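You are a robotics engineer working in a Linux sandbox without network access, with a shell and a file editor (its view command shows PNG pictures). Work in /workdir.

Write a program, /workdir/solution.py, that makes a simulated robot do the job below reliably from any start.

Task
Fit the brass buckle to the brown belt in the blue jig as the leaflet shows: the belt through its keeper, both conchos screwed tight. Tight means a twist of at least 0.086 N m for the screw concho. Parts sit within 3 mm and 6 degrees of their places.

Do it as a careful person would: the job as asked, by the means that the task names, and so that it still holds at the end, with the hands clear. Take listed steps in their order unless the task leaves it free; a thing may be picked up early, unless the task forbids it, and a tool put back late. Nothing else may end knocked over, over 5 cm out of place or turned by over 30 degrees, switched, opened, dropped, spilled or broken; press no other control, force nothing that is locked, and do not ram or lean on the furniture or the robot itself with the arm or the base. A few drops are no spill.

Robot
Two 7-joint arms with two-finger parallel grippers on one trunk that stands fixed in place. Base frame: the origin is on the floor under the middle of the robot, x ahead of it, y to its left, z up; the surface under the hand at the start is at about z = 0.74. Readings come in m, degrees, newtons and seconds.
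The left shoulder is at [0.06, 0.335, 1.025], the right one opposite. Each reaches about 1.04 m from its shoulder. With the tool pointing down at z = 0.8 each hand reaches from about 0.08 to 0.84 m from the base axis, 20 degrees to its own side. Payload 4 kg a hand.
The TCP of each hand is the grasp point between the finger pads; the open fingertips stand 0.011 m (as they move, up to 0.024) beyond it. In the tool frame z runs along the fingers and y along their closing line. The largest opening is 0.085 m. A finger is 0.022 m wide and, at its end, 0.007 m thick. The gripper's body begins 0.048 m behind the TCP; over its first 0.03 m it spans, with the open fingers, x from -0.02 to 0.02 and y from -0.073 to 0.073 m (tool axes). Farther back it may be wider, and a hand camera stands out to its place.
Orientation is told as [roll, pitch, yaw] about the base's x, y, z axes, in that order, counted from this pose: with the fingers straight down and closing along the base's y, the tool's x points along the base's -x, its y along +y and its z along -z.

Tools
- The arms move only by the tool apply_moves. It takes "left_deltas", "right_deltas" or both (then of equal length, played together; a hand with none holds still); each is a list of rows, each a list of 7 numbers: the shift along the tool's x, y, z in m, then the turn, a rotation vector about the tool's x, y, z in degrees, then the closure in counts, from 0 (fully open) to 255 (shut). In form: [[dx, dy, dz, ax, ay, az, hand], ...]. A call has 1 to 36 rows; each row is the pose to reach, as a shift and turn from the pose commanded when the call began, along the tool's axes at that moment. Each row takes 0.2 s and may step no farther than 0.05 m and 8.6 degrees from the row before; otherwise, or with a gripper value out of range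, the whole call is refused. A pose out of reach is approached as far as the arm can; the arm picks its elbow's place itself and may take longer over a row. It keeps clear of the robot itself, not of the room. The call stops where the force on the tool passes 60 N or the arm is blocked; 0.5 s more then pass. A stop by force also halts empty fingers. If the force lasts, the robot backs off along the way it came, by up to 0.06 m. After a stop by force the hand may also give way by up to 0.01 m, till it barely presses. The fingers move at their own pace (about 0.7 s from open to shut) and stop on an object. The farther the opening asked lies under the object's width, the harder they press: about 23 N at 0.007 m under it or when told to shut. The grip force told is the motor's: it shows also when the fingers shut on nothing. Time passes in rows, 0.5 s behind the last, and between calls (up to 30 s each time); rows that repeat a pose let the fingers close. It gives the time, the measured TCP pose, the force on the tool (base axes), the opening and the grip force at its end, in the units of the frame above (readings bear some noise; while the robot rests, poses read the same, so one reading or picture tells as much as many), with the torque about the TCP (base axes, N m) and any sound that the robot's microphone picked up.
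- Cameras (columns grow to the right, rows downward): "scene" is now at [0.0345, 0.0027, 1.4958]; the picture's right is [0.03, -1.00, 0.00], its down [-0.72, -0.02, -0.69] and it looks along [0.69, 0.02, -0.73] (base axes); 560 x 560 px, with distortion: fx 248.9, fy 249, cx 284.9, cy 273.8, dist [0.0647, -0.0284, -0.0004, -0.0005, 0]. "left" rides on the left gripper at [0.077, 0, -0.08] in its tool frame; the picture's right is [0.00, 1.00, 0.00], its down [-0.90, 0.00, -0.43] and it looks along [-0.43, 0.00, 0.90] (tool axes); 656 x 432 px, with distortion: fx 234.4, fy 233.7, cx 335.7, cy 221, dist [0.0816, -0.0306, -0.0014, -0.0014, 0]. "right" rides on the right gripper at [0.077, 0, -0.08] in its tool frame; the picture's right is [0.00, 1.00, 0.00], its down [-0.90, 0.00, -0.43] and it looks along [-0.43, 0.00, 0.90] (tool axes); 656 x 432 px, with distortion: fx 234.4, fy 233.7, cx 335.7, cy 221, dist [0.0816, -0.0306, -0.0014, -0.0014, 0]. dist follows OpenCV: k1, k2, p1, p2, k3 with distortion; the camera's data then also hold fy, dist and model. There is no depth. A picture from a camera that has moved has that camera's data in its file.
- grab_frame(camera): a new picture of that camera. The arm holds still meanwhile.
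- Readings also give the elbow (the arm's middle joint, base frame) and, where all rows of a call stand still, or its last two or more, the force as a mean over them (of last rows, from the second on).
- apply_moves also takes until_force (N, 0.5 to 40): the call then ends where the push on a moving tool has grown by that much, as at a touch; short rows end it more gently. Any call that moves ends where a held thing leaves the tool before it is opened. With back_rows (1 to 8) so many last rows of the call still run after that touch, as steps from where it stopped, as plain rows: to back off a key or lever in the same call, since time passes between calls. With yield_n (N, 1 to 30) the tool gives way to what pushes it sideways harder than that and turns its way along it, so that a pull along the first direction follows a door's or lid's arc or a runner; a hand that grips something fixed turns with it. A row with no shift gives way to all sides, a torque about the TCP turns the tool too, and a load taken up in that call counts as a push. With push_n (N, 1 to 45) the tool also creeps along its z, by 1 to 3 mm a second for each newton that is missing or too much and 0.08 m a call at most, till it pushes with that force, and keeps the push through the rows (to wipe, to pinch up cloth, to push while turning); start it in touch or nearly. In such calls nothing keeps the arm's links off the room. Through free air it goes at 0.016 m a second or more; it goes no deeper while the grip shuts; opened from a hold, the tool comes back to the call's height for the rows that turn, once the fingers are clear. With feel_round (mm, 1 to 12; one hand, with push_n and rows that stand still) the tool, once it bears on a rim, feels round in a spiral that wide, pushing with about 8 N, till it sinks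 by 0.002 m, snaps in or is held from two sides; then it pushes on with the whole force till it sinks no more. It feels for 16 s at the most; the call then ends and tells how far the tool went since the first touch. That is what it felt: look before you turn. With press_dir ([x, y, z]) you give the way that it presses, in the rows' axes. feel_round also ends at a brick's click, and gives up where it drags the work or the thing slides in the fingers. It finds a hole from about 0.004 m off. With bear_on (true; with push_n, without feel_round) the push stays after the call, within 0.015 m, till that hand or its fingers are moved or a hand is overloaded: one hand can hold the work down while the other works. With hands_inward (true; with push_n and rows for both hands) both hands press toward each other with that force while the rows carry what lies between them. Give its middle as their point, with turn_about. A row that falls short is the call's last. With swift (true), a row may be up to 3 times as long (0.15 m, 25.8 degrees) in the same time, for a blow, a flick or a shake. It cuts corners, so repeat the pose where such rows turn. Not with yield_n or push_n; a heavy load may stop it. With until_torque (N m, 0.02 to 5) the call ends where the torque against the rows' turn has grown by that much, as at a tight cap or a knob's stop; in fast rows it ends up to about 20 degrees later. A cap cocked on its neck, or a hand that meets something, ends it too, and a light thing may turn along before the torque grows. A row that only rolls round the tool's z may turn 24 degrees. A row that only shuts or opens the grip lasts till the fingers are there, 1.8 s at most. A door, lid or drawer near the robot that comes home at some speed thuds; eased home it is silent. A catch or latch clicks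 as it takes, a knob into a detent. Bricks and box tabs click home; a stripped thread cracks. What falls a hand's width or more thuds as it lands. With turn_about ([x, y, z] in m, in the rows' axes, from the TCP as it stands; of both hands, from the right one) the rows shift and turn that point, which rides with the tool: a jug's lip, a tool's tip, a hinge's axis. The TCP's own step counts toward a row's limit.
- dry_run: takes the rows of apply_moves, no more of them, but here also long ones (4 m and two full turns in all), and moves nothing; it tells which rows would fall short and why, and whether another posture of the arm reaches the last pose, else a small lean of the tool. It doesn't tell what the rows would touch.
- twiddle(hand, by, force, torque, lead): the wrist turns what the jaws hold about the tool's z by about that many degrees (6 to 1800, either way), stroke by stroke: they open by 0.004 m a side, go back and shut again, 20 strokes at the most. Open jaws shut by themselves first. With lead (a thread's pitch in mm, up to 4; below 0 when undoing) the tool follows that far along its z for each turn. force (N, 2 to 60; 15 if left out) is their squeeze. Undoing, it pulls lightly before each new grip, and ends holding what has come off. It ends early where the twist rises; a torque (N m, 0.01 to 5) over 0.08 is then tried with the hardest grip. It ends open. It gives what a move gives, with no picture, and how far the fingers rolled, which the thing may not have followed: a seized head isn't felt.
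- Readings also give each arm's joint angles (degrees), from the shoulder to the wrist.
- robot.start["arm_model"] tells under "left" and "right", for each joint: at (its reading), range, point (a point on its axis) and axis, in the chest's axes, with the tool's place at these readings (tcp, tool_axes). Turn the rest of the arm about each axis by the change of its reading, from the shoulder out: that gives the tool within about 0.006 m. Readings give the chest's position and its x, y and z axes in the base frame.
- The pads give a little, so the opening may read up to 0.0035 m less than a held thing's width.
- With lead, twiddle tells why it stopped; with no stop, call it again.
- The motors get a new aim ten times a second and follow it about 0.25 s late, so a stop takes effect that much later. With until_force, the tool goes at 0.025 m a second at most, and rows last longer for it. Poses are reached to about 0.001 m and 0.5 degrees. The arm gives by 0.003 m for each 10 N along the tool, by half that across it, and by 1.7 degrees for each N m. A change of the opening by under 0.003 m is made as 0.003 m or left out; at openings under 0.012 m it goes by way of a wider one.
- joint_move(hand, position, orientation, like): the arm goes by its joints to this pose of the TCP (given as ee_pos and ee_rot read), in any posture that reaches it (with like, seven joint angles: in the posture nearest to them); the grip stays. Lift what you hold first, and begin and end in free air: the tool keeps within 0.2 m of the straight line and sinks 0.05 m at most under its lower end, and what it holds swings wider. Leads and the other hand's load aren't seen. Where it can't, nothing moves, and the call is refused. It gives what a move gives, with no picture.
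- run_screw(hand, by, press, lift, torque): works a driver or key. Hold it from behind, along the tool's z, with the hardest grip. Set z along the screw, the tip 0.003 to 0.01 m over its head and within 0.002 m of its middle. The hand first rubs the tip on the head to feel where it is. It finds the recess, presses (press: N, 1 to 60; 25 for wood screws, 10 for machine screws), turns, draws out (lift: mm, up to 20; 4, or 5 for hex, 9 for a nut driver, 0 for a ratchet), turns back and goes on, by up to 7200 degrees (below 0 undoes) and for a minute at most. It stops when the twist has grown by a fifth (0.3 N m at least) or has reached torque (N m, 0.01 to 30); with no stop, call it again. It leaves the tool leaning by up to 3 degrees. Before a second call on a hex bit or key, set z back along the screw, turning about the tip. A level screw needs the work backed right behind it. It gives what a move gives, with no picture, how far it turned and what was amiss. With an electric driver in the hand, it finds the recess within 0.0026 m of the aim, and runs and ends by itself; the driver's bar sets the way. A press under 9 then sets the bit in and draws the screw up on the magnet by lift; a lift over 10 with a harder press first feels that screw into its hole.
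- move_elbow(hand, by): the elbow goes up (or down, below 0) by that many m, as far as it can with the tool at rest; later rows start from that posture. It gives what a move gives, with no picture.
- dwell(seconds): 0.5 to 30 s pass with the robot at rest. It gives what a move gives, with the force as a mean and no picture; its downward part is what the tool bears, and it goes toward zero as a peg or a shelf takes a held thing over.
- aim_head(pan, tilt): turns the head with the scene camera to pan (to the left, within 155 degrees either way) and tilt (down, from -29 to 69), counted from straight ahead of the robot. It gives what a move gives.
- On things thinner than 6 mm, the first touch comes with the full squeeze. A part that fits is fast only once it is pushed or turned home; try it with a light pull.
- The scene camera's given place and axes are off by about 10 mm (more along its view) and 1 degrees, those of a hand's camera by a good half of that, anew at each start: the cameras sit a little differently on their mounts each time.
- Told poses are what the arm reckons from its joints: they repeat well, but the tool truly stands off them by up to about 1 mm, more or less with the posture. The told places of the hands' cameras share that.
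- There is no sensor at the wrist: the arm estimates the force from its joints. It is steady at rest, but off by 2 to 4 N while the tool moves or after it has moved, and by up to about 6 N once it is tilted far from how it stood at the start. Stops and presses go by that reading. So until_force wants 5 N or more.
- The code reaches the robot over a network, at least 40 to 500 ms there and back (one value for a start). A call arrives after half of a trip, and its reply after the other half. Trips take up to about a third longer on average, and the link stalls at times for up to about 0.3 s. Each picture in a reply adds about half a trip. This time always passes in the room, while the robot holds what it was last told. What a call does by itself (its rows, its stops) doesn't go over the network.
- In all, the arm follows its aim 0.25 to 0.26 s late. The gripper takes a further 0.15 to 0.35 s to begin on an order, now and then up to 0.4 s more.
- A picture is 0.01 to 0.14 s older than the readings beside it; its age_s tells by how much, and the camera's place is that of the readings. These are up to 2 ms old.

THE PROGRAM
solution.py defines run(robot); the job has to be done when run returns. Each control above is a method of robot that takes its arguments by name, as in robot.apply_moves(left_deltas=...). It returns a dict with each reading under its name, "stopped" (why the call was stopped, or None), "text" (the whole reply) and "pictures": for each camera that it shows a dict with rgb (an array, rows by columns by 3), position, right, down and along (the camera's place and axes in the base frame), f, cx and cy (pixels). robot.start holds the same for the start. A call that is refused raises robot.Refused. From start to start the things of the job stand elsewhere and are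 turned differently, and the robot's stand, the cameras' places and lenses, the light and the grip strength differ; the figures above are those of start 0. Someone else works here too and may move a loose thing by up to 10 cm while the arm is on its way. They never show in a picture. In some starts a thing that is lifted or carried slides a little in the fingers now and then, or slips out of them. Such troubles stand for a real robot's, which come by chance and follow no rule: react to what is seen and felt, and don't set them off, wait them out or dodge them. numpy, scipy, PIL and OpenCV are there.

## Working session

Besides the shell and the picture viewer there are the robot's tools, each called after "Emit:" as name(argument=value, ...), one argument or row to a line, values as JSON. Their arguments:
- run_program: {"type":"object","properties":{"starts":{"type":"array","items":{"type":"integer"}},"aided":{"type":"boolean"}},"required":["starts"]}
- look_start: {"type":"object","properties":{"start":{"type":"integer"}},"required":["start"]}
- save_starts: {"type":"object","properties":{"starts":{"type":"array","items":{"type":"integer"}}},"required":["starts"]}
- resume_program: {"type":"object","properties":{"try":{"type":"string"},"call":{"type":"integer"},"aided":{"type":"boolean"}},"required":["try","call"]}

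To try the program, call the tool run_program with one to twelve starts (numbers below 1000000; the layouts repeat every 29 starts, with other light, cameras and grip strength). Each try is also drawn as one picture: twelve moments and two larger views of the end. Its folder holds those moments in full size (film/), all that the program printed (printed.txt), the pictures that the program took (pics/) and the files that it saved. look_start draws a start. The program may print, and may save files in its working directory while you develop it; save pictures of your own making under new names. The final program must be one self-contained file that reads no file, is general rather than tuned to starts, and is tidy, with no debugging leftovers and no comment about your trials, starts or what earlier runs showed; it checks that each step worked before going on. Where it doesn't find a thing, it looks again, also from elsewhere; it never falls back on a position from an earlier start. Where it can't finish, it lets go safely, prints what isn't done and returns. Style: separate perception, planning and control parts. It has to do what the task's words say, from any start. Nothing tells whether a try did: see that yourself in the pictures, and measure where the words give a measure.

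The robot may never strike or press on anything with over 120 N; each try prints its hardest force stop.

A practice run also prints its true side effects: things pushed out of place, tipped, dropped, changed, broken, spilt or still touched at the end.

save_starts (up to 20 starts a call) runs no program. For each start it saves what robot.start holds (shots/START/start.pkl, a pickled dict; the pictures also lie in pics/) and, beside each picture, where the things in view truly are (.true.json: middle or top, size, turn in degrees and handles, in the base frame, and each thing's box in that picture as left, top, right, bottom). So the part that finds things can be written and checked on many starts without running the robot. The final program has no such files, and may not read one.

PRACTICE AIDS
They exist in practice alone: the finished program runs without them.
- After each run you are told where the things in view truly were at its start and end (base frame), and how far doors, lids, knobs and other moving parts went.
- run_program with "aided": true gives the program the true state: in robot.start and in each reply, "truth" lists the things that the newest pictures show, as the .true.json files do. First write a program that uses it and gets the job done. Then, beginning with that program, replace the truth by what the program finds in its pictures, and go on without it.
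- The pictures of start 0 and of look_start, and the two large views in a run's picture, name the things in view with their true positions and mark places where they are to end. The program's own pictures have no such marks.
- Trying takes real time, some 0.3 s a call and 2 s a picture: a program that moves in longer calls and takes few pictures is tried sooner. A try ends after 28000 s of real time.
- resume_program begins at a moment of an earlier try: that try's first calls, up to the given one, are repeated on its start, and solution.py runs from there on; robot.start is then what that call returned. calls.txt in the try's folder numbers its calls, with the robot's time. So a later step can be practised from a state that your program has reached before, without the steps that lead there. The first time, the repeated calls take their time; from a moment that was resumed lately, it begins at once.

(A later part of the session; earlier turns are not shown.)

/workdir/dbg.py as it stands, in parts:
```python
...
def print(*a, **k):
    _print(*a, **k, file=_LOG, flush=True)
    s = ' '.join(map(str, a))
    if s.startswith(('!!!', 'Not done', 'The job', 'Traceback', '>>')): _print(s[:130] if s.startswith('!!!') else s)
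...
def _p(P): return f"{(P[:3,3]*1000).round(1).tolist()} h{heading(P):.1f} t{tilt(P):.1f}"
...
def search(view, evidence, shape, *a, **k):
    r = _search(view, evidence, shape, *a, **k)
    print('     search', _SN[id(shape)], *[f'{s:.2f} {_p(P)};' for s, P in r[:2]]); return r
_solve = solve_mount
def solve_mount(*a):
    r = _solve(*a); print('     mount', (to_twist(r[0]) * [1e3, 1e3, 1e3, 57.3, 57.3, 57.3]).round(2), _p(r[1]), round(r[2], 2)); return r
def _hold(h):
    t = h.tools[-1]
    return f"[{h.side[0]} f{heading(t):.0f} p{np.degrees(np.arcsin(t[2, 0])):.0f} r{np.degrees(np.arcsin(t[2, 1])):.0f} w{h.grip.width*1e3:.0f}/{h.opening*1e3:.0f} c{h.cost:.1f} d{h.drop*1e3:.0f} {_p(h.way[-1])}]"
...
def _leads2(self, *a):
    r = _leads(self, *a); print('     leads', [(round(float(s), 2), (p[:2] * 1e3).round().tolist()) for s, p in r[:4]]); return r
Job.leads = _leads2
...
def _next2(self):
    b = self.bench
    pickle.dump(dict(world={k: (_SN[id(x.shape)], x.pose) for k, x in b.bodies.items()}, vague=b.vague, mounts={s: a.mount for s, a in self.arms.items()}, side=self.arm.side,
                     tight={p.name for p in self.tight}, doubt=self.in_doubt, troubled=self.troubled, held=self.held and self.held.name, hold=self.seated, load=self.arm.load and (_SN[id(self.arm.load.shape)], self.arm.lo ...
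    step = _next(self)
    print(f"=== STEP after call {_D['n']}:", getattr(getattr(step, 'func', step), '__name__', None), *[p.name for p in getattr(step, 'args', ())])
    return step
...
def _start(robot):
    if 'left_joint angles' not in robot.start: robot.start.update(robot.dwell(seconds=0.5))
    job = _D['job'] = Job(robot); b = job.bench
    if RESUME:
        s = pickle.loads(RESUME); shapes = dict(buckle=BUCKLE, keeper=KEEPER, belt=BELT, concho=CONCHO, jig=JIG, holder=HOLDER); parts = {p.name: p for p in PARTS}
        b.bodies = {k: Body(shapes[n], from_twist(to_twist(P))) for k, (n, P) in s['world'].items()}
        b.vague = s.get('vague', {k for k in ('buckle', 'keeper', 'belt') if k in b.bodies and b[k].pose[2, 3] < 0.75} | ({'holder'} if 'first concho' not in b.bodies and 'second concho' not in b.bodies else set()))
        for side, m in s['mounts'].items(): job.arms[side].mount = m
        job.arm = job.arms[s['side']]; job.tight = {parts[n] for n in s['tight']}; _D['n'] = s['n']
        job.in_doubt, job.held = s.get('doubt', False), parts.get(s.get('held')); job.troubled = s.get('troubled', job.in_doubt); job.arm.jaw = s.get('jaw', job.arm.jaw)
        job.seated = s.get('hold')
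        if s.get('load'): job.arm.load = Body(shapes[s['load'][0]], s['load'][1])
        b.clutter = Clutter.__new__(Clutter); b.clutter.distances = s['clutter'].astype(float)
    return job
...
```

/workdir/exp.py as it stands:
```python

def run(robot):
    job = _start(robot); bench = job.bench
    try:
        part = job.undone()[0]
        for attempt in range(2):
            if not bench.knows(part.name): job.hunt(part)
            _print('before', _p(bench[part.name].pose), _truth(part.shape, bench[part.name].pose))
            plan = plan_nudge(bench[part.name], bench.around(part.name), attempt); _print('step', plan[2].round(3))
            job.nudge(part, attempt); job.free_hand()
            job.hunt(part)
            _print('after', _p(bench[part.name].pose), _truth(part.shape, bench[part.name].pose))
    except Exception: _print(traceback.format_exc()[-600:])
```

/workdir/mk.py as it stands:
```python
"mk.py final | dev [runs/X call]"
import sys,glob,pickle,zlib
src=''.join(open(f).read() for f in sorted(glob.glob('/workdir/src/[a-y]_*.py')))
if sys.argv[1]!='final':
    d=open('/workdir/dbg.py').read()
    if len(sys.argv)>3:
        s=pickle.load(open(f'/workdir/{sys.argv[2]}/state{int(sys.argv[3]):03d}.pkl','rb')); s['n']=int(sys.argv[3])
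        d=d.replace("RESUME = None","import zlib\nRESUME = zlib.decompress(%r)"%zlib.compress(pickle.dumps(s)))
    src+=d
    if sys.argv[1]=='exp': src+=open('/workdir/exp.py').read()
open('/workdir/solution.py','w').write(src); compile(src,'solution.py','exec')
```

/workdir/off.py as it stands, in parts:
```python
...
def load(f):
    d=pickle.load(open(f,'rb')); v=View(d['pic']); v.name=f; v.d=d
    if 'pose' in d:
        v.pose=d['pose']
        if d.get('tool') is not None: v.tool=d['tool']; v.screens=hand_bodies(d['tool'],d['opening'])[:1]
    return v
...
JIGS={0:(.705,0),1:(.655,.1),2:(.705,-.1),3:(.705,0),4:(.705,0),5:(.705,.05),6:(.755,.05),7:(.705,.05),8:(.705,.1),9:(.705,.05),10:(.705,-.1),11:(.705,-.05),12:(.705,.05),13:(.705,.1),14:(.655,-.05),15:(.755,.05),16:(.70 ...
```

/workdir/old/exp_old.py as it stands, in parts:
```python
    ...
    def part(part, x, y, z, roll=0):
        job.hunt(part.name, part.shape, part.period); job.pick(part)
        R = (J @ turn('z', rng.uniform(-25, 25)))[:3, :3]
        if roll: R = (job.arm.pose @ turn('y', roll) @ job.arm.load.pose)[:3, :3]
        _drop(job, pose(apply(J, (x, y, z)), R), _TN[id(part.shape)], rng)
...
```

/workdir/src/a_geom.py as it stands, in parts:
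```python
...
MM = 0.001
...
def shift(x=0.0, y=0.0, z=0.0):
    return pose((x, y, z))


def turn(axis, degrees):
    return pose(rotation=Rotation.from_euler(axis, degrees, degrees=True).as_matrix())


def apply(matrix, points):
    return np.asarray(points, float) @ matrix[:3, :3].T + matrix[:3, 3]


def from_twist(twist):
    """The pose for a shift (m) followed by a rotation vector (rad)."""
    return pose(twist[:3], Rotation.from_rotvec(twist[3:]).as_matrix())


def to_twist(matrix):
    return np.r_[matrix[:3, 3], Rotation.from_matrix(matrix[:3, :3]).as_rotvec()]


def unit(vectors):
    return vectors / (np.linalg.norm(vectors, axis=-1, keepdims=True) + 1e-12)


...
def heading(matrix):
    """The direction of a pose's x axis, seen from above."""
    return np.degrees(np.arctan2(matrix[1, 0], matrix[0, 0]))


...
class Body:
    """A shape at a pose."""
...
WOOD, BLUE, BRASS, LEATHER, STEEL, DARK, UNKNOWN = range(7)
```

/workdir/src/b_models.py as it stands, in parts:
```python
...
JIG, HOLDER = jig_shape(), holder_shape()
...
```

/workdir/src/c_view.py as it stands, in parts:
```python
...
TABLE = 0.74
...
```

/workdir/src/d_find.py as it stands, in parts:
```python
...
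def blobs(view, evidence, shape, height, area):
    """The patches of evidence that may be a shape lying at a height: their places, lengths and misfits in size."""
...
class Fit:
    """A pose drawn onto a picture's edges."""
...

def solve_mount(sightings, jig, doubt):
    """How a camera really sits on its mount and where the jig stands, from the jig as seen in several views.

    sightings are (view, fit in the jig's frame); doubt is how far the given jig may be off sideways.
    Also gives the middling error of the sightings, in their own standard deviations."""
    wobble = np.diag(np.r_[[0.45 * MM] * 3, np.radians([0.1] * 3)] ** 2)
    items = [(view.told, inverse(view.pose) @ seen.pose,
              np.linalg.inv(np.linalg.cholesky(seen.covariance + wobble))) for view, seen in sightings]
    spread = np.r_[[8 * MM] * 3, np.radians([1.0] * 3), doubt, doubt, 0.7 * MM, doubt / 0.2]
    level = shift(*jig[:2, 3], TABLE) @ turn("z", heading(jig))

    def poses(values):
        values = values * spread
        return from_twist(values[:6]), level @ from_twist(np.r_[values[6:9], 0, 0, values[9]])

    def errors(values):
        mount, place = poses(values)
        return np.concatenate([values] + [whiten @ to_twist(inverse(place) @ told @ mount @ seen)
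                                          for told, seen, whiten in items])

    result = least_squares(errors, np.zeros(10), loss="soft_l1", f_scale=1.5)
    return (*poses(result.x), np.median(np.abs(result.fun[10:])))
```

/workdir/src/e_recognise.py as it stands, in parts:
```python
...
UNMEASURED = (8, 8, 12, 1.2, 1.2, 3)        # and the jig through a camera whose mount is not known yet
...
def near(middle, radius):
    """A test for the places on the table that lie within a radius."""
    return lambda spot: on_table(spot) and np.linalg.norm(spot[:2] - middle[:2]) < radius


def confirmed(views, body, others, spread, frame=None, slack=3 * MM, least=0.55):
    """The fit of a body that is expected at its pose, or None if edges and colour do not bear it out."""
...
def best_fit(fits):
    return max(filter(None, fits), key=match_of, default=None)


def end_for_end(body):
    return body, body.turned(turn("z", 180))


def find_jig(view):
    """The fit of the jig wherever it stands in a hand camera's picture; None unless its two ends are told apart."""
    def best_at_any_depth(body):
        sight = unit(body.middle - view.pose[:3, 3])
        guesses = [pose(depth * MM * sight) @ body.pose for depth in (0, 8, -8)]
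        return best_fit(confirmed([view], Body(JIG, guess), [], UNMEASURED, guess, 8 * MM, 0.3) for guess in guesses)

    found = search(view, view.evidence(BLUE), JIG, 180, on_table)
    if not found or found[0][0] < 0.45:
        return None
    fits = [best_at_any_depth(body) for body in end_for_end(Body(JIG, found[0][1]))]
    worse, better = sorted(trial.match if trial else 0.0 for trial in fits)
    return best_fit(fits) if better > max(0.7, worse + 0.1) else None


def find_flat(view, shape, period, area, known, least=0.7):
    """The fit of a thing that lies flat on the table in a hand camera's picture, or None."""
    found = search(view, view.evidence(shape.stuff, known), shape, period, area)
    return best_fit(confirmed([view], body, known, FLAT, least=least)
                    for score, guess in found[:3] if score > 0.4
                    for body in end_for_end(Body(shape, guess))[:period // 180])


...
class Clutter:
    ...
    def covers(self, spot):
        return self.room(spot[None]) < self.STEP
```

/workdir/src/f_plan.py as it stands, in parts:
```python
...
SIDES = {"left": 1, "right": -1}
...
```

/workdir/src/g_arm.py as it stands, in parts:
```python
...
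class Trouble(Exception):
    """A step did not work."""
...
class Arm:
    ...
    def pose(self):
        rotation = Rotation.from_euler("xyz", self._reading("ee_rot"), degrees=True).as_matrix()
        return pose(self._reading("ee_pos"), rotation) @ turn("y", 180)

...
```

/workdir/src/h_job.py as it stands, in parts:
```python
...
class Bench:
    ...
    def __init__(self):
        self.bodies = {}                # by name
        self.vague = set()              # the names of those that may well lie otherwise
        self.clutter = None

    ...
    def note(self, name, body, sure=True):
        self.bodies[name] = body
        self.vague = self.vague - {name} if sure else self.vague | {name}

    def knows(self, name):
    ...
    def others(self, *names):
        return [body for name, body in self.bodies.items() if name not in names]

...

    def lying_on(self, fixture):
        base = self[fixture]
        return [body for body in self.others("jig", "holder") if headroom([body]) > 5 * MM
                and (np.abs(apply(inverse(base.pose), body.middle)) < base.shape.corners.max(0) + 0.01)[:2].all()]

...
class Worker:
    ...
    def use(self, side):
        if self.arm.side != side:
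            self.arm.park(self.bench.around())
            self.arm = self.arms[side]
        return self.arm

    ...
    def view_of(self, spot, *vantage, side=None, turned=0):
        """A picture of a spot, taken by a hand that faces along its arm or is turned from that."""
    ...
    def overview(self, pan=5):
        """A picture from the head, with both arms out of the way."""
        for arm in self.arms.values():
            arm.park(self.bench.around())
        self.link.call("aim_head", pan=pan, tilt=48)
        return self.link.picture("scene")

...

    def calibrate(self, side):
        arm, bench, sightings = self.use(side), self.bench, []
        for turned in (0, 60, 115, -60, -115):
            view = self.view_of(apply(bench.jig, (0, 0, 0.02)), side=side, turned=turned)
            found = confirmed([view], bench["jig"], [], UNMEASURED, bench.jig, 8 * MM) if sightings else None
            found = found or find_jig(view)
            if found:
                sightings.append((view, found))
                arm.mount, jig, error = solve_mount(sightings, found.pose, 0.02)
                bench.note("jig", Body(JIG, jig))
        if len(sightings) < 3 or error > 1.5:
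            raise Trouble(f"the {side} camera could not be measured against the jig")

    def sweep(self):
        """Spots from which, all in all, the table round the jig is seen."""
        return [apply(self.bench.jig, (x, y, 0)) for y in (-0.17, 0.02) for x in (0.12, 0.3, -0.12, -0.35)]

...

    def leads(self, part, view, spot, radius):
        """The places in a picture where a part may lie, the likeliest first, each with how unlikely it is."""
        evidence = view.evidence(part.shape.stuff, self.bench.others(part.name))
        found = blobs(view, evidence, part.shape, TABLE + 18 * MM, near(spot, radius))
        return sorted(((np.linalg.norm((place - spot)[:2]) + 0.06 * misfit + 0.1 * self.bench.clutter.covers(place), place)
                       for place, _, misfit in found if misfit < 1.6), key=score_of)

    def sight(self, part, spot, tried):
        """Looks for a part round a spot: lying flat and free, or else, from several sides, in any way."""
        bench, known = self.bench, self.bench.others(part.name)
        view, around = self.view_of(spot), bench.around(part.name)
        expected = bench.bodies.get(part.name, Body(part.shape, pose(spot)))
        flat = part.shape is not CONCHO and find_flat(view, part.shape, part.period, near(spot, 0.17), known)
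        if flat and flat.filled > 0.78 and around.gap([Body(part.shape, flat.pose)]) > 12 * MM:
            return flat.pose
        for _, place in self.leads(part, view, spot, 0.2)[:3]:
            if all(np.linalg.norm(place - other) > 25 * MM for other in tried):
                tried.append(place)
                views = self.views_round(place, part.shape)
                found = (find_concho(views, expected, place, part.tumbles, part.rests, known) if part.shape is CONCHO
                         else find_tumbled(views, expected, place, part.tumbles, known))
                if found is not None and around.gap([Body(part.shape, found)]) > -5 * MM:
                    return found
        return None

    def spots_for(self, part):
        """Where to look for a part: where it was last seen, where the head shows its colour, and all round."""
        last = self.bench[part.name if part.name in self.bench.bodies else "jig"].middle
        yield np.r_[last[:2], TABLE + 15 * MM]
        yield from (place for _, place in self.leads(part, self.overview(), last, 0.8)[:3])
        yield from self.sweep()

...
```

```bash
cd /workdir; cat c0.txt c1.txt | sort
```

```text
042_start58 0.97/0.00 0.95/0.95 0.82/0.82 0.97/0.97 0.84/0.84 0.97/0.76 0.98/0.98 0.86/0.86 0.95/0.95 0.84/0.84
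042_start59 0.97/0.00 0.98/0.98 0.79/0.79 0.98/0.98 0.91/0.91 0.98/0.98 0.97/0.97 0.96/0.96 0.97/0.97 0.97/0.97
042_start60 0.96/0.00 0.96/0.00 0.98/0.98 0.98/0.98 0.98/0.98 0.99/0.99 0.98/0.00 0.91/0.90 0.96/0.96 0.92/0.92
042_start61 0.99/0.00 0.91/0.92 0.82/0.82 0.98/0.98 0.85/0.85 0.98/0.75 0.99/0.99 0.87/0.87 0.95/0.95 0.97/0.97
042_start62 0.97/0.00 0.95/0.95 0.84/0.84 0.98/0.98 0.86/0.86 0.98/0.98 0.97/0.97 0.82/0.82 0.96/0.96 0.86/0.86
042_start63 0.97/0.65 0.97/0.97 0.77/0.77 0.99/0.99 0.92/0.92 0.98/0.98 0.97/0.97 0.97/0.97 0.98/0.98 0.99/0.99
042_start64 0.99/0.58 0.96/0.95 0.93/0.93 0.98/0.98 0.95/0.94 1.00/1.00 0.99/0.70 0.89/0.00 0.98/0.67 0.90/0.00
042_start65 0.95/0.00 0.97/0.69 0.80/0.00 0.98/0.68 0.91/0.60 0.99/0.70 0.97/0.96 0.97/0.97 0.99/0.99 0.99/0.99
042_start66 0.95/0.00 0.96/0.96 0.88/0.88 0.98/0.98 0.89/0.89 0.98/0.98 0.98/0.98 0.98/0.98 0.98/0.98 0.99/0.99
042_start67 0.97/0.00 0.99/0.99 0.87/0.87 0.99/0.99 0.91/0.91 0.97/0.97 0.95/0.95 0.95/0.95 0.96/0.96 0.96/0.96
043_start64 0.99/0.56 0.96/0.96 0.93/0.93 0.98/0.98 0.94/0.93 0.99/0.99 0.99/0.99 0.90/0.90 0.99/0.99 0.92/0.92
043_start68 0.98/0.59 0.96/0.96 0.98/0.97 0.98/0.98 0.97/0.97 0.97/0.97 0.98/0.98 0.90/0.90 0.96/0.96 0.92/0.92
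043_start69 0.73/0.61 0.97/0.64 0.96/0.58 0.97/0.66 0.84/0.00 0.99/0.68 0.97/0.97 0.88/0.88 0.97/0.97 0.89/0.89
043_start70 0.98/0.00 0.95/0.95 0.80/0.79 0.99/0.99 0.91/0.91 0.98/0.98 0.96/0.96 0.97/0.97 0.98/0.97 0.98/0.98
043_start71 0.98/0.00 0.98/0.98 0.89/0.89 0.99/0.99 0.93/0.93 0.95/0.95 0.98/0.97 0.96/0.96 0.95/0.95 0.97/0.97
043_start72 0.98/0.00 0.95/0.95 0.97/0.97 0.98/0.98 0.98/0.98 0.99/0.99 0.98/0.98 0.83/0.83 0.97/0.97 0.98/0.98
043_start73 0.97/0.00 0.95/0.95 0.91/0.91 0.99/0.99 0.94/0.94 0.98/0.00 0.98/0.98 0.89/0.89 0.97/0.97 0.88/0.88
043_start74 0.97/0.00 0.96/0.96 0.81/0.80 0.98/0.98 0.90/0.90 0.99/0.99 0.99/0.99 0.83/0.83 0.98/0.98 0.98/0.98
043_start75 0.98/0.00 0.96/0.96 0.93/0.93 0.98/0.98 0.91/0.91 0.99/0.00 0.98/0.98 0.86/0.86 0.98/0.98 0.84/0.84
043_start76 0.96/0.00 0.94/0.94 0.88/0.88 0.97/0.97 0.90/0.90 0.99/0.59 0.99/0.99 0.91/0.91 0.99/0.99 0.95/0.95
043_start77 0.93/0.00 0.92/0.92 0.87/0.87 0.96/0.96 0.90/0.90 0.97/0.97 0.98/0.98 0.90/0.90 0.97/0.97 0.91/0.91
044_start64 0.99/0.63 0.96/0.96 0.92/0.92 0.99/0.99 0.95/0.95 0.98/0.98 0.99/0.99 0.90/0.90 0.99/0.99 0.91/0.91
044_start74 0.98/0.00 0.96/0.96 0.82/0.82 0.99/0.99 0.90/0.90 0.99/0.99 0.99/0.99 0.85/0.85 0.98/0.98 0.98/0.98
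044_start77 0.93/0.00 0.91/0.91 0.87/0.87 0.96/0.96 0.90/0.90 0.98/0.98 0.97/0.97 0.90/0.90 0.96/0.96 0.91/0.91
044_start87 0.99/0.00 0.97/0.97 0.90/0.89 1.00/1.00 0.85/0.85 0.98/0.98 0.98/0.98 0.83/0.83 0.97/0.97 0.86/0.86
048_start88 0.94/0.00 0.93/0.92 0.82/0.82 0.98/0.98 0.85/0.85 0.99/0.87 0.98/0.98 0.95/0.95 0.97/0.97 0.97/0.97
048_start89 0.98/0.00 0.97/0.97 0.98/0.98 0.98/0.98 0.99/0.99 0.98/0.98 0.98/0.98 0.91/0.90 0.96/0.96 0.91/0.91
048_start90 0.99/0.00 0.98/0.76 0.92/0.00 0.96/0.00 0.84/0.59 0.99/0.00 0.97/0.97 0.81/0.81 0.97/0.97 0.85/0.85
048_start91 0.97/0.00 0.95/0.95 0.83/0.83 0.98/0.98 0.84/0.83 0.97/0.97 0.99/0.99 0.84/0.84 0.97/0.97 0.82/0.82
048_start92 0.93/0.00 0.94/0.94 0.81/0.81 0.99/0.99 0.91/0.91 0.98/0.98 0.98/0.98 0.83/0.83 0.98/0.98 0.98/0.98
048_start93 0.97/0.56 0.95/0.95 0.90/0.90 0.98/0.97 0.91/0.91 0.99/0.99 0.98/0.98 0.88/0.88 0.98/0.98 0.91/0.91
048_start94 0.98/0.58 0.96/0.96 0.82/0.82 0.98/0.98 0.90/0.89 0.98/0.77 0.98/0.98 0.98/0.98 0.98/0.98 0.98/0.98
```

```bash
cd /workdir && python3 - <<'EOF'
import re
s=open('src/d_find.py').read()
i=s.index('def solve_mount(')
s=s[:i]+'''def solve_mount(sightings):
    """How a camera really sits on its mount and where the jig stands, from the jig as seen in several views.

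    sightings are (view, fit in the jig's frame); also gives the worst one's error, in standard deviations."""
    wobble = np.diag(np.r_[[0.45 * MM] * 3, np.radians([0.1] * 3)] ** 2)
    items = [(view.told, inverse(view.pose) @ seen.pose,
              np.linalg.inv(np.linalg.cholesky(seen.covariance + wobble))) for view, seen in sightings]
    spread = np.r_[[8 * MM] * 3, np.radians([1.0] * 3), 20 * MM, 20 * MM, 0.7 * MM, np.radians(6)]
    jig = sightings[0][1].pose
    level = shift(*jig[:2, 3], TABLE) @ turn("z", heading(jig))

    def poses(values):
        values = values * spread
        return from_twist(values[:6]), level @ from_twist(np.r_[values[6:9], 0, 0, values[9]])

    def errors(values):
        mount, place = poses(values)
        return np.concatenate([values] + [whiten @ to_twist(inverse(place) @ told @ mount @ seen)
                                          for told, seen, whiten in items])

    result = least_squares(errors, np.zeros(10))
    return (*poses(result.x), np.linalg.norm(result.fun[10:].reshape(-1, 6), axis=1).max())


def agreeing(sightings):
    """The best sighting of the jig, and those of the others that bear it out."""
    kept = []
    for sighting in sorted(sightings, key=lambda pair: -pair[1].match):
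        if solve_mount([*kept, sighting])[2] < 5:
            kept.append(sighting)
    return kept
'''
open('src/d_find.py','w').write(s)
s=open('src/h_job.py').read()
i=s.index('    def calibrate('); j=s.index('    def sweep(')
s=s[:i]+'''    def calibrate(self, side):
        arm, bench, sightings = self.use(side), self.bench, []
        for turned in (0, 60, 115, -60, -115):
            view = self.view_of(apply(bench.jig, (0, 0, 0.02)), side=side, turned=turned)
            found = find_jig(view)
            sightings = agreeing([*sightings, (view, found)]) if found else sightings
            if sightings:
                arm.mount, jig, _ = solve_mount(sightings)
                bench.note("jig", Body(JIG, jig))
        if len(sightings) < 3:
            raise Trouble(f"the {side} camera could not be measured against the jig")

'''+s[j:]
open('src/h_job.py','w').write(s)
EOF
cat /tmp/bash_jobs.1000/8f224ec5ee89/rc; cat > t41.py <<'EOF'
exec(open('off.py').read())
from types import SimpleNamespace as N
D={**pickle.load(open('cal0.pkl','rb')),**pickle.load(open('cal1.pkl','rb'))}
for d in sorted(D):
    s=int(d.split('start')[1]); J=np.array(JIGS[s%29]); line=d[5:]
    for side in SIDES:
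        S=[(N(told=r['told'],pose=r['pose']),Fit(*r['f'])) for r in D[d] if r['side']==side and r['f']]
        k=agreeing(S); m,j,e=solve_mount(k); ea=solve_mount(S)[2]
        line+=f" | {side[0]} n{len(k)} e{e:.1f}/{ea:.1f} rot{np.linalg.norm(to_twist(m)[3:])*57.3:.1f} d{((j[:2,3]-J)*1e3).round(1)} h{heading(j):.1f}"
    print(line)
EOF
OMP_NUM_THREADS=1 python3 t41.py
```

```text
cat: /tmp/bash_jobs.1000/8f224ec5ee89/rc: No such file or directory
Traceback (most recent call last):
  File "/workdir/t41.py", line 3, in <module>
    D={**pickle.load(open('cal0.pkl','rb')),**pickle.load(open('cal1.pkl','rb'))}
                     ~~~~^^^^^^^^^^^^^^^^^
FileNotFoundError: [Errno 2] No such file or directory: 'cal0.pkl'
```

```bash
cd /workdir && OMP_NUM_THREADS=1 python3 t41.py; grep -m16 -E "fit  jig|FAIL jig|search jig|mount" runs/043_start69/log.txt | cut -c1-110
```

```text
042_start58 | l n5 e1.5/1.5 rot0.9 d[0.6 0.5] h-90.0 | r n5 e1.2/1.2 rot0.6 d[ 0.8 -0.1] h-90.1
042_start59 | l n5 e0.9/0.9 rot0.6 d[0.8 0. ] h-90.2 | r n5 e1.0/1.0 rot0.4 d[0.1 1.2] h-89.8
042_start60 | l n5 e0.9/0.9 rot0.6 d[-1.   0.5] h-90.0 | r n5 e1.2/1.2 rot0.4 d[-1.3  1.3] h-89.8
042_start61 | l n5 e1.0/1.0 rot0.6 d[0.5 1.3] h-90.1 | r n5 e1.9/1.9 rot0.4 d[-0.7  1.3] h-90.1
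042_start62 | l n5 e0.8/0.8 rot0.8 d[-0.4  0.2] h-90.3 | r n5 e1.3/1.3 rot0.1 d[-0.3  0.6] h-90.0
042_start63 | l n5 e1.1/1.1 rot0.7 d[0.1 0.7] h-90.0 | r n5 e1.3/1.3 rot0.5 d[-0.3 -0.3] h-90.0
042_start64 | l n5 e1.1/1.1 rot0.6 d[0.4 0.5] h-90.1 | r n5 e1.0/1.0 rot1.1 d[-0.5  0.6] h-89.9
042_start65 | l n5 e1.0/1.0 rot0.2 d[-0.   0.6] h-90.0 | r n5 e1.2/1.2 rot0.7 d[-0.6  0.1] h-90.0
042_start66 | l n5 e1.2/1.2 rot0.4 d[-0.7  0.3] h-90.2 | r n5 e1.8/1.8 rot0.8 d[-0.5  0.2] h-89.8
042_start67 | l n5 e1.5/1.5 rot0.6 d[0.4 1. ] h-89.8 | r n5 e1.1/1.1 rot0.8 d[ 0.7 -1. ] h-90.2
043_start64 | l n5 e1.3/1.3 rot0.6 d[0.3 0.5] h-90.0 | r n5 e1.4/1.4 rot1.0 d[-0.4  0.7] h-89.9
043_start68 | l n5 e0.8/0.8 rot0.6 d[0.9 0.8] h-90.1 | r n5 e0.9/0.9 rot0.2 d[-0.4  0.9] h-90.1
043_start69 | l n5 e1.3/1.3 rot0.7 d[-1.1  0.3] h-89.9 | r n4 e0.9/792.7 rot0.7 d[-1. -0.] h-90.0
043_start70 | l n5 e1.0/1.0 rot0.4 d[-0.1  0.8] h-89.9 | r n5 e1.2/1.2 rot0.7 d[-0.9  0.9] h-89.8
043_start71 | l n5 e1.1/1.1 rot0.7 d[-0.4 -0.4] h-90.1 | r n5 e2.1/2.1 rot0.9 d[-0.3  1.2] h-89.9
043_start72 | l n5 e0.6/0.6 rot0.3 d[0.4 0.2] h-90.0 | r n5 e1.1/1.1 rot0.4 d[0.9 1.2] h-90.2
043_start73 | l n5 e1.1/1.1 rot0.9 d[-0.6  1.1] h-90.0 | r n5 e1.8/1.8 rot0.6 d[-0.4  0.5] h-90.0
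043_start74 | l n5 e1.0/1.0 rot0.6 d[-0.6 -0. ] h-90.3 | r n5 e1.2/1.2 rot0.5 d[0.2 0.7] h-89.8
043_start75 | l n5 e2.1/2.1 rot0.1 d[ 1.2 -1. ] h-89.9 | r n5 e1.1/1.1 rot0.8 d[0.7 0.8] h-90.0
043_start76 | l n5 e1.2/1.2 rot0.9 d[0.1 0.9] h-90.1 | r n5 e0.7/0.7 rot1.0 d[-0.4  0.9] h-89.9
043_start77 | l n5 e1.4/1.4 rot0.4 d[-0.5  0.9] h-90.1 | r n5 e2.0/2.0 rot0.4 d[-0.4 -0.2] h-90.1
044_start64 | l n5 e1.3/1.3 rot0.6 d[0.3 0.5] h-90.1 | r n5 e1.0/1.0 rot1.1 d[-0.6  0.7] h-89.9
044_start74 | l n5 e1.0/1.0 rot0.7 d[-0.5 -0. ] h-90.2 | r n5 e1.4/1.4 rot0.5 d[0.2 0.6] h-89.8
044_start77 | l n5 e1.5/1.5 rot0.4 d[-0.5  1. ] h-90.0 | r n5 e2.2/2.2 rot0.3 d[-0.5 -0.1] h-89.9
044_start87 | l n5 e1.2/1.2 rot0.6 d[0.1 0.2] h-90.0 | r n5 e0.9/0.9 rot1.1 d[-0.8  1.3] h-89.8
048_start88 | l n5 e1.2/1.2 rot0.3 d[-0.   0.5] h-90.5 | r n5 e1.3/1.3 rot0.3 d[-0.3  0.3] h-90.0
048_start89 | l n5 e1.5/1.5 rot0.4 d[0.5 1.1] h-90.1 | r n5 e0.6/0.6 rot0.2 d[ 0.2 -0. ] h-90.1
048_start90 | l n5 e0.9/0.9 rot0.6 d[ 0.7 -0.1] h-90.0 | r n5 e1.0/1.0 rot0.7 d[0.8 0.4] h-90.0
048_start91 | l n5 e1.0/1.0 rot0.7 d[-0.3 -0.2] h-90.1 | r n5 e1.6/1.6 rot0.6 d[0.3 1.1] h-89.7
048_start92 | l n5 e0.9/0.9 rot0.4 d[0.1 0.9] h-90.2 | r n5 e1.2/1.2 rot0.3 d[ 0.9 -0.6] h-90.2
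048_start93 | l n5 e1.2/1.2 rot1.0 d[-0.8  0.3] h-90.1 | r n5 e1.9/1.9 rot0.5 d[-1.  0.] h-89.8
048_start94 | l n5 e1.2/1.2 rot0.8 d[-1.3  1. ] h-90.2 | r n5 e1.3/1.3 rot0.4 d[-0.6  0.7] h-90.0
048_start95 | l n5 e0.9/0.9 rot0.3 d[0.3 0.4] h-90.0 | r n5 e1.3/1.3 rot1.0 d[0.3 0.6] h-90.0
048_start96 | l n5 e1.3/1.3 rot0.3 d[-0.2  0.7] h-90.0 | r n5 e1.3/1.3 rot0.4 d[-0.3 -0. ] h-89.9
048_start97 | l n5 e0.8/0.8 rot0.5 d[-0.4  0.1] h-90.1 | r n5 e1.3/1.3 rot0.5 d[0.2 0.8] h-90.1
     search jig 0.78 [699.4, -34.9, 740.0] h90.7 t0.0;
     search jig 0.81 [699.2, -48.5, 740.0] h89.3 t0.0;
     fit  jig m0.42 c0.86 [695.6, -49.5, 740.5] h91.1 t4.5 moved 3.8/4.8
     fit  jig m0.73 c0.96 [699.6, -52.0, 727.7] h89.7 t0.8 moved 5.9/0.9
     fit  jig m0.73 c0.96 [699.6, -52.0, 727.7] h89.7 t0.8 moved 20.5/0.9
     fit  jig m0.32 c0.88 [697.6, -50.2, 738.3] h-90.0 t2.7 moved 3.0/2.8
     fit  jig m0.32 c0.88 [697.5, -50.1, 738.3] h-90.0 t2.7 moved 7.1/2.8
     fit  jig m0.30 c0.87 [697.6, -50.2, 738.4] h-90.0 t2.5 moved 9.6/2.6
     mount [  0.06   1.31 -11.65   0.71  -0.08  -0.  ] [702.1, -50.6, 739.9] h89.7 t0.0 0.05
     fit  jig m0.64 c0.96 [704.8, -51.5, 741.4] h89.7 t0.1 moved 3.2/0.1
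     mount [ -0.69  -1.91 -11.29   0.61  -0.1   -0.03] [704.2, -48.7, 739.9] h89.7 t0.0 0.12
     fit  jig m0.58 c0.94 [703.3, -49.2, 741.3] h89.5 t0.6 moved 1.7/0.6
     mount [ -0.53  -1.31 -10.61   0.64  -0.03  -0.28] [704.0, -49.2, 739.9] h89.9 t0.0 0.28
     fit  jig m0.66 c0.97 [703.6, -48.6, 738.4] h89.9 t0.2 moved 1.6/0.2
     mount [ -0.42  -1.42 -11.12   0.65  -0.06  -0.37] [703.9, -48.9, 739.9] h90.0 t0.0 0.31
     FAIL jig m0.50 c0.96 [703.8, -48.5, 739.1] h90.0 t0.5 moved 0.9/0.5
```

```bash
cd /workdir && python3 - <<'EOF'
s=open('src/e_recognise.py').read()
i=s.index('def find_jig('); j=s.index('def find_flat(')
s=s[:i]+'''def find_jig(view):
    """The fit of the jig wherever it stands in a hand camera's picture, or None.

    Taken end for end or at a wrong depth it still matches fairly well, so only a close match ends the search."""
    found = search(view, view.evidence(BLUE), JIG, 180, on_table)
    if not found or found[0][0] < 0.45:
        return None
    body, best = Body(JIG, found[0][1]), None
    for depth, way in product((0, 8, -8, 16, -16), end_for_end(body)):
        guess = pose(depth * MM * unit(body.middle - view.pose[:3, 3])) @ way.pose
        best = best_fit([best, confirmed([view], Body(JIG, guess), [], UNMEASURED, guess, 8 * MM, least=0.75)])
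        if best and best.match > 0.85:
            break
    return best


'''+s[j:]
open('src/e_recognise.py','w').write(s)
s=open('src/h_job.py').read()
s=s.replace('''        self.vague = set()              # the names of those that may well lie otherwise
''','''        self.vague = set()              # the names of those that may well lie otherwise,
        self.met = set()                # and of those that have been seen from nearby
''')
s=s.replace('''        self.vague = self.vague - {name} if sure else self.vague | {name}
''','''        self.vague.add(name)
        if sure:
            self.vague.remove(name)
            self.met.add(name)
''')
s=s.replace('''    def lying_on(self, fixture):''','''    def foreign(self, part, spot):
        """Whether something else has stood at a spot all along, well away from where a part was last seen."""
        return part.name in self.met and self.clutter.covers(spot) and not near(self[part.name].middle, 0.15)(spot)

    def lying_on(self, fixture):''')
old=s[s.index('    def leads('):s.index('    def sight(')]
new='''    def leads(self, part, view, spot, radius):
        """The three likeliest places in a picture where a part may lie."""
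        bench = self.bench
        evidence = view.evidence(part.shape.stuff, bench.others(part.name))
        found = [(np.linalg.norm((place - spot)[:2]) + 0.06 * misfit + 0.1 * bench.clutter.covers(place), place)
                 for place, _, misfit in blobs(view, evidence, part.shape, TABLE + 18 * MM, near(spot, radius))
                 if misfit < 1.6 and not bench.foreign(part, place)]
        return [place for _, place in sorted(found, key=score_of)[:3]]

'''
s=s.replace(old,new)
s=s.replace("for _, place in self.leads(part, view, spot, 0.2)[:3]:","for place in self.leads(part, view, spot, 0.2):")
s=s.replace("yield from (place for _, place in self.leads(part, self.overview(), last, 0.8)[:3])","yield from self.leads(part, self.overview(), last, 0.8)")
open('src/h_job.py','w').write(s)
s=open('dbg.py').read()
s=s.replace("[(round(float(s), 2), (p[:2] * 1e3).round().tolist()) for s, p in r[:4]]","[(p[:2] * 1e3).round().tolist() for p in r]")
s=s.replace("vague=b.vague,","vague=b.vague, met=b.met,").replace("        for side, m in s['mounts']","        b.met = s.get('met', set(b.bodies))\n        for side, m in s['mounts']")
s=s.replace("""def solve_mount(*a):
    r = _solve(*a); print('     mount', (to_twist(r[0]) * [1e3, 1e3, 1e3, 57.3, 57.3, 57.3]).round(2), _p(r[1]), round(r[2], 2)); return r""","""def solve_mount(*a):
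    r = _solve(*a)
    if sys._getframe(1).f_code.co_name == 'calibrate': print('     mount', len(a[0]), (to_twist(r[0]) * [1e3, 1e3, 1e3, 57.3, 57.3, 57.3]).round(2), _p(r[1]), round(r[2], 2))
    return r""")
open('dbg.py','w').write(s)
EOF
python3 mk.py dev && cat > t42.py <<'EOF'
exec(open('off.py').read())
for f in ['runs/043_start69/v008.pkl','runs/048_start90/v008.pkl','runs/048_start90/v010.pkl','runs/042_start63/v012.pkl','runs/042_start64/v008.pkl']:
    v=load(f); v.pose=v.told; t0=time.time(); r=find_jig(v); print(f[5:],r and (round(r.match,2),(r.pose[:3,3]*1e3).round(1),round(heading(r.pose),1)),round(time.time()-t0,1))
EOF
OMP_NUM_THREADS=1 python3 t42.py; for d in runs/04[2348]_*; do echo -n "${d#runs/} "; grep -m4 -E "search (belt|holder|buckle|keeper)" $d/log.txt | sed -E 's/ +search (...)[a-z]* /\1 /; s/\[([-0-9]+)\.[0-9], ([-0-9]+)\.[0-9], [0-9.]+\] h[-0-9.]+ t[0-9.]+;/@\1,\2/g' | tr '\n' '|'; echo; done | cut -c1-200
```

```text
043_start69/v008.pkl (np.float64(0.98), array([699.6, -53.8, 727.6]), np.float64(-90.3)) 15.3
048_start90/v008.pkl (np.float64(0.99), array([718.2,   1.2, 744. ]), np.float64(-90.5)) 4.8
048_start90/v010.pkl (np.float64(0.98), array([711.6,  11.6, 743.8]), np.float64(-90.5)) 3.3
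042_start63/v012.pkl (np.float64(0.75), array([698.3,  43.3, 745.1]), np.float64(-89.8)) 13.2
042_start58 bel 0.78 @507,-37 0.48 @780,535|hol 0.43 @705,-241|buc 0.54 @558,199 0.15 @629,240|kee 0.57 @662,278 0.49 @608,562|
042_start59 bel 0.84 @478,50 0.45 @730,595|hol 0.47 @653,-146 0.29 @935,91|buc 0.72 @501,250 0.22 @545,647|kee 0.73 @564,384 0.53 @548,590|
042_start60 bel 0.81 @562,-255 0.43 @776,395|hol 0.43 @707,-346|buc 0.57 @561,56 0.15 @720,88|kee 0.61 @713,89 0.46 @596,458|
042_start61 bel 0.80 @560,-131 0.44 @770,530|hol 0.50 @709,-242|buc 0.56 @784,289 0.17 @586,131|kee 0.72 @580,131 0.49 @598,559|
042_start62 bel 0.78 @541,-124 0.47 @780,493|hol 0.42 @698,-239 0.24 @949,-141|buc 0.60 @533,112|kee 0.49 @607,556 0.49 @605,478|
042_start63 bel 0.72 @606,-135 0.72 @607,-133|hol 0.35 @699,-191 0.21 @933,-162|buc 0.65 @639,251 0.22 @599,567|kee 0.74 @591,8 0.50 @602,583|
042_start64 bel 0.76 @638,76 0.49 @836,575|hol 0.37 @748,-185|buc 0.56 @587,286|kee 0.55 @717,262 0.49 @666,605|
042_start65 bel 0.75 @559,-15 0.46 @777,534|hol 0.45 @700,-190|buc 0.59 @553,228 0.21 @605,579|kee 0.64 @672,291 0.49 @607,596|
042_start66 bel 0.79 @541,71 0.47 @779,593|hol 0.45 @700,-139|buc 0.64 @531,258 0.17 @614,380|kee 0.70 @609,375 0.51 @603,662|
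042_start67 bel 0.79 @505,-7 0.45 @779,571|hol 0.40 @703,-186|buc 0.61 @562,359 0.60 @562,359|kee 0.70 @523,169 0.48 @612,604|
043_start64 bel 0.76 @637,75 0.49 @838,577|hol 0.36 @748,-185|buc 0.56 @586,285|kee 0.54 @717,261 0.49 @666,605|
043_start68 bel 0.76 @584,-191 0.45 @783,409|hol 0.38 @708,-344 0.25 @967,-127|buc 0.58 @612,151|kee 0.66 @613,10 0.49 @611,443|
043_start69 bel 0.74 @619,-145 0.47 @760,465|hol 0.37 @709,-288 0.19 @966,23|buc 0.56 @573,128 0.16 @516,-71|kee 0.69 @511,-73 0.48 @590,495|
043_start70 bel 0.75 @523,17 0.48 @776,562|hol 0.40 @701,-187|buc 0.50 @683,347|kee 0.54 @765,187 0.47 @604,519|
043_start71 bel 0.79 @509,61 0.49 @791,590|hol 0.44 @700,-141|buc 0.64 @633,356 0.24 @707,338|kee 0.67 @749,382 0.52 @613,662|
043_start72 bel 0.83 @547,-214 0.48 @597,-271|hol 0.50 @652,-295 0.28 @943,65|buc 0.72 @509,81 0.19 @622,193|kee 0.76 @618,193 0.52 @564,515|
043_start73 bel 0.84 @547,22 0.44 @821,582|hol 0.50 @753,-193|buc 0.68 @618,263 0.18 @662,28|kee 0.75 @660,3 0.51 @650,610|
043_start74 bel 0.81 @583,22 0.46 @765,540|hol 0.46 @708,-192|buc 0.62 @656,404 0.17 @735,227|kee 0.70 @727,255 0.50 @589,601|
043_start75 bel 0.81 @555,-141 0.45 @773,526|hol 0.48 @702,-245 0.28 @959,68|buc 0.70 @555,114|kee 0.72 @632,285 0.51 @603,477|
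043_start76 bel 0.82 @551,-95 0.43 @826,495|hol 0.47 @751,-295|buc 0.67 @646,202 0.18 @671,102|kee 0.73 @636,65 0.52 @648,521|
043_start77 bel 0.79 @595,-84 0.48 @831,535|hol 0.42 @753,-244|buc 0.57 @686,311 0.17 @566,110|kee 0.70 @561,107 0.48 @652,562|
044_start64 bel 0.77 @641,75 0.48 @840,534|hol 0.38 @751,-185 0.19 @891,268|buc 0.55 @589,286 0.55 @589,286|kee 0.55 @721,262 0.48 @669,605|
044_start74 bel 0.81 @586,23 0.45 @766,540|hol 0.45 @709,-192|buc 0.62 @659,405 0.62 @658,403|kee 0.65 @730,255 0.50 @592,602|
044_start77 bel 0.79 @595,-84 0.48 @831,535|hol 0.42 @753,-244|buc 0.57 @687,311 0.17 @566,110|kee 0.70 @561,107 0.48 @653,562|
044_start87 bel 0.81 @502,-30 0.46 @785,490|hol 0.51 @699,-246|buc 0.62 @555,205 0.18 @626,244|kee 0.69 @661,281 0.51 @607,562|
048_start88 bel 0.78 @488,53 0.48 @717,584|hol 0.43 @660,-136 0.23 @929,96|buc 0.52 @504,243|kee 0.45 @563,372 0.45 @546,640|
048_start89 bel 0.83 @560,-250 0.45 @786,399|hol 0.49 @705,-343|buc 0.68 @566,60 0.18 @754,59|kee 0.73 @720,90 0.51 @608,388|
048_start90 bel 0.82 @556,-137 0.45 @770,495|hol 0.48 @708,-249|buc 0.60 @779,286 0.60 @779,287|kee 0.75 @574,129 0.50 @590,556|
048_start91 bel 0.80 @544,-127 0.44 @781,524|hol 0.46 @706,-241|buc 0.67 @535,111 0.15 @794,-19|kee 0.66 @789,-20 0.51 @607,551|
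048_start92 bel 0.81 @599,-137 0.81 @600,-136|hol 0.44 @699,-193|buc 0.68 @641,269 0.22 @609,599|kee 0.76 @587,13 0.51 @610,542|
048_start93 bel 0.80 @632,73 0.44 @826,548|hol 0.38 @754,-192 0.38 @754,-192|buc 0.58 @574,284|kee 0.56 @709,264 0.49 @648,529|
048_start94 bel 0.74 @557,-13 0.47 @779,578|hol 0.42 @697,-191|buc 0.67 @551,234 0.22 @602,588|kee 0.68 @670,297 0.53 @606,607|
048_start95 bel 0.81 @543,74 0.48 @780,635|hol 0.50 @699,-141|buc 0.64 @533,260 0.16 @618,381|kee 0.68 @612,376 0.50 @608,662|
048_start96 bel 0.83 @500,-8 0.44 @789,537|hol 0.51 @703,-190|buc 0.69 @562,356 0.18 @525,172|kee 0.75 @521,167 0.52 @612,599|
048_start97 bel 0.80 @576,-191 0.46 @784,398|hol 0.42 @706,-345 0.24 @919,-259|buc 0.66 @605,162 0.17 @643,-19|kee 0.70 @608,15 0.52 @604,462|Traceback (most recent call last):
  File "/workdir/t42.py", line 3, in <module>
    v=load(f); v.pose=v.told; t0=time.time(); r=find_jig(v); print(f[5:],r and (round(r.match,2),(r.pose[:3,3]*1e3).round(1),round(heading(r.pose),1)),round(time.time()-t0,1))
  File "<string>", line 8, in load
FileNotFoundError: [Errno 2] No such file or directory: 'runs/042_start64/v008.pkl'
```

```bash
cd /workdir && awk '/STEP.*hunt keeper/{p=1} p&&/STEP.*move_on keeper/{exit} p' runs/042_start62/log.txt | grep -v "^#.*LOOK" | sed -E 's/ j\[.*//; s/, /,/g' | cut -c1-150; echo; echo "true tumbled matches:"; for d in runs/04[0-8]_*; do awk '/views_round/{v=1;next} /STEP/{ if (v&&best!="") print best; v=0; best=""; bm=0} v&&/^     fit  (keeper|belt|buckle)/{m=substr($3,2)+0; if (m>bm){bm=m; best=$2" "$3" "$4}}' $d/log.txt; done | sort | awk '{a[$1]=a[$1]" "substr($2,2)"/"substr($3,2)} END{for(k in a) print k,a[k]}'
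```

```text
=== STEP after call 55: hunt keeper
#56 143s l hunt.sight.view_of.set_jaw [704.9,89.2,819.4] [0.1,11.5,89.7]
#57 149s l hunt.sight.view_of.travel [524.3,522.1,864.8] [0.3,20.3,-157.5]
     search keeper 0.37 [603.9,467.9,740.0] h128.0 t0.0; 0.22 [612.5,545.2,740.0] h0.0 t0.0;
     leads [(0.18,[604.0,477.0])]
#59 151s l hunt.sight.views_round.view_of.travel [524.8,455.2,879.5] [0.0,19.9,-164.8]
#61 154s l hunt.sight.views_round.view_of.travel [553.0,317.6,875.4] [0.0,19.9,-164.8]
#63 156s l hunt.sight.views_round.view_of.travel [457.3,436.6,866.1] [-0.1,20.0,-165.0]
#65 159s l hunt.sight.views_round.view_of.travel [480.0,588.2,875.7] [-0.1,20.0,-164.9]
     FAIL keeper m0.15 c0.50 [609.7,557.1,741.8] h113.8 t10.4 moved 3.4/10.4 | true [0.79,-0.019] z0.74 h-94.0 t0
     FAIL keeper m0.14 c0.74 [599.5,477.2,748.3] h63.6 t85.9 moved 0.9/5.2 | true [0.79,-0.019] z0.74 h-94.0 t0
     FAIL keeper m0.16 c0.75 [601.8,468.1,745.4] h150.0 t85.4 moved 1.4/2.1 | true [0.79,-0.019] z0.74 h-94.0 t0
     FAIL keeper m0.19 c0.73 [612.8,472.1,743.6] h63.2 t97.7 moved 2.3/3.8 | true [0.79,-0.019] z0.74 h-94.0 t0
     FAIL keeper m0.20 c0.69 [600.6,473.7,747.2] h83.4 t55.1 moved 1.9/7.3 | true [0.79,-0.019] z0.74 h-94.0 t0
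#67 174s l hunt.spots_for.overview.park.travel [400.1,559.7,1000.0] [0.0,0.0,-145.0]
#68 175s r hunt.spots_for.overview [399.7,-559.6,999.7] [0.0,-0.2,144.9]
     leads [(0.04,[581.0,579.0]),(0.06,[581.0,503.0]),(0.6,[686.0,43.0]),(0.61,[757.0,14.0])]
#70 178s l hunt.sight.view_of.travel [501.1,541.6,870.0] [0.0,19.9,-154.4]
     search keeper 0.40 [604.1,467.7,740.0] h129.3 t0.0; 0.36 [608.8,544.8,740.0] h158.6 t0.0;
     FAIL keeper m0.24 c0.59 [601.9,466.7,740.2] h124.5 t0.0 moved 2.4/4.8 | true [0.79,-0.019] z0.74 h-94.0 t0
     leads [(0.04,[604.0,550.0]),(0.2,[603.0,477.0])]
#72 180s l hunt.sight.views_round.view_of.travel [527.8,519.3,879.1] [0.2,20.0,-157.9]
#74 183s l hunt.sight.views_round.view_of.travel [572.2,385.8,875.9] [0.2,20.0,-157.9]
#76 185s l hunt.sight.views_round.view_of.travel [463.2,493.0,866.1] [0.0,20.2,-158.0]
#78 188s l hunt.sight.views_round.view_of.travel [467.6,645.9,876.6] [-0.1,20.1,-158.1]
     FAIL keeper m0.18 c0.45 [610.5,555.2,741.0] h114.7 t8.0 moved 3.8/8.0 | true [0.79,-0.019] z0.74 h-94.0 t0
     FAIL keeper m0.19 c0.74 [612.4,546.4,748.3] h76.1 t94.5 moved 0.6/10.9 | true [0.79,-0.019] z0.74 h-94.0 t0
     FAIL keeper m0.16 c0.74 [602.3,543.5,746.6] h-24.8 t85.8 moved 0.8/2.0 | true [0.79,-0.019] z0.74 h-94.0 t0
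     FAIL keeper m0.19 c0.75 [602.2,543.2,745.1] h155.7 t84.3 moved 1.8/1.4 | true [0.79,-0.019] z0.74 h-94.0 t0
     FAIL keeper m0.20 c0.74 [609.7,553.8,749.8] h149.7 t98.6 moved 2.7/7.0 | true [0.79,-0.019] z0.74 h-94.0 t0
#80 203s l hunt.sight.view_of.travel [497.3,475.2,869.7] [-0.3,20.0,-161.6]
     search keeper 0.39 [607.2,555.8,740.0] h38.7 t0.0; 0.36 [609.5,468.8,740.0] h172.0 t0.0;
     leads [(0.05,[604.0,547.0]),(0.14,[604.0,474.0])]
#82 208s l hunt.sight.view_of.travel [604.4,79.3,870.1] [0.4,20.0,155.4]
     search keeper 0.50 [790.0,-20.4,740.0] h85.3 t0.0;
     fit  keeper m0.98 c0.90 [790.0,-20.1,739.9] h85.7 t0.1 moved 0.3/0.4 | true [0.79,-0.019] z0.74 h-94.0 t0

true tumbled matches:
belt  0.46/0.75 0.49/0.75 0.50/0.74 0.55/0.92 0.55/0.92 0.55/0.93 0.62/0.93 0.63/0.93 0.63/0.93 0.63/0.93 0.64/0.93 0.65/0.90 0.66/0.92 0.66/0.92 0.66/0.93 0.66/0.93 0.67/0.93 0.67/0.93 0.68/0.93 0.68/0.93 0.69/0.93 0.69/0.93 0.69/0.93 0.70/0.92 0.71/0.93 0.73/0.94 0.82/0.90 0.87/0.94 0.91/0.93 0.92/0.93
keeper  0.59/0.73 0.59/0.80 0.62/0.73 0.66/0.73 0.67/0.76 0.68/0.91 0.68/0.91 0.70/0.89 0.72/0.75 0.73/0.79 0.73/0.89 0.75/0.87 0.77/0.89 0.77/0.92 0.78/0.81 0.78/0.92 0.80/0.93 0.83/0.86 0.83/0.86 0.83/0.93 0.84/0.86 0.84/0.91 0.87/0.87 0.90/0.85 0.92/0.69 0.98/0.90
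buckle  0.57/0.78 0.59/0.72 0.62/0.75 0.63/0.81 0.65/0.89 0.65/0.90 0.67/0.93 0.69/0.78 0.69/0.93 0.70/0.92 0.70/0.97 0.74/0.97 0.75/0.94 0.78/0.93 0.78/0.94 0.78/0.96 0.79/0.95 0.79/0.97 0.79/0.97 0.80/0.97 0.80/0.97 0.81/0.90 0.81/0.93 0.81/0.97 0.81/0.97 0.81/0.97 0.81/0.97 0.81/0.97 0.81/0.97 0.81/0.97 0.82/0.97 0.82/0.97 0.82/0.97 0.83/0.96 0.83/0.96 0.83/0.97 0.83/0.97 0.83/0.97 0.83/0.97 0.83/0.97 0.83/0.97 0.84/0.97 0.84/0.97 0.84/0.97 0.85/0.93 0.85/0.95 0.93/0.89 0.94/0.96 0.94/0.97 0.94/0.97 0.95/0.89 0.95/0.97 0.95/0.97 0.97/0.96 0.97/0.97
```

```bash
cd /workdir && python3 mk.py dev && cp -r src old/src_049
```

```text
(no output)
```

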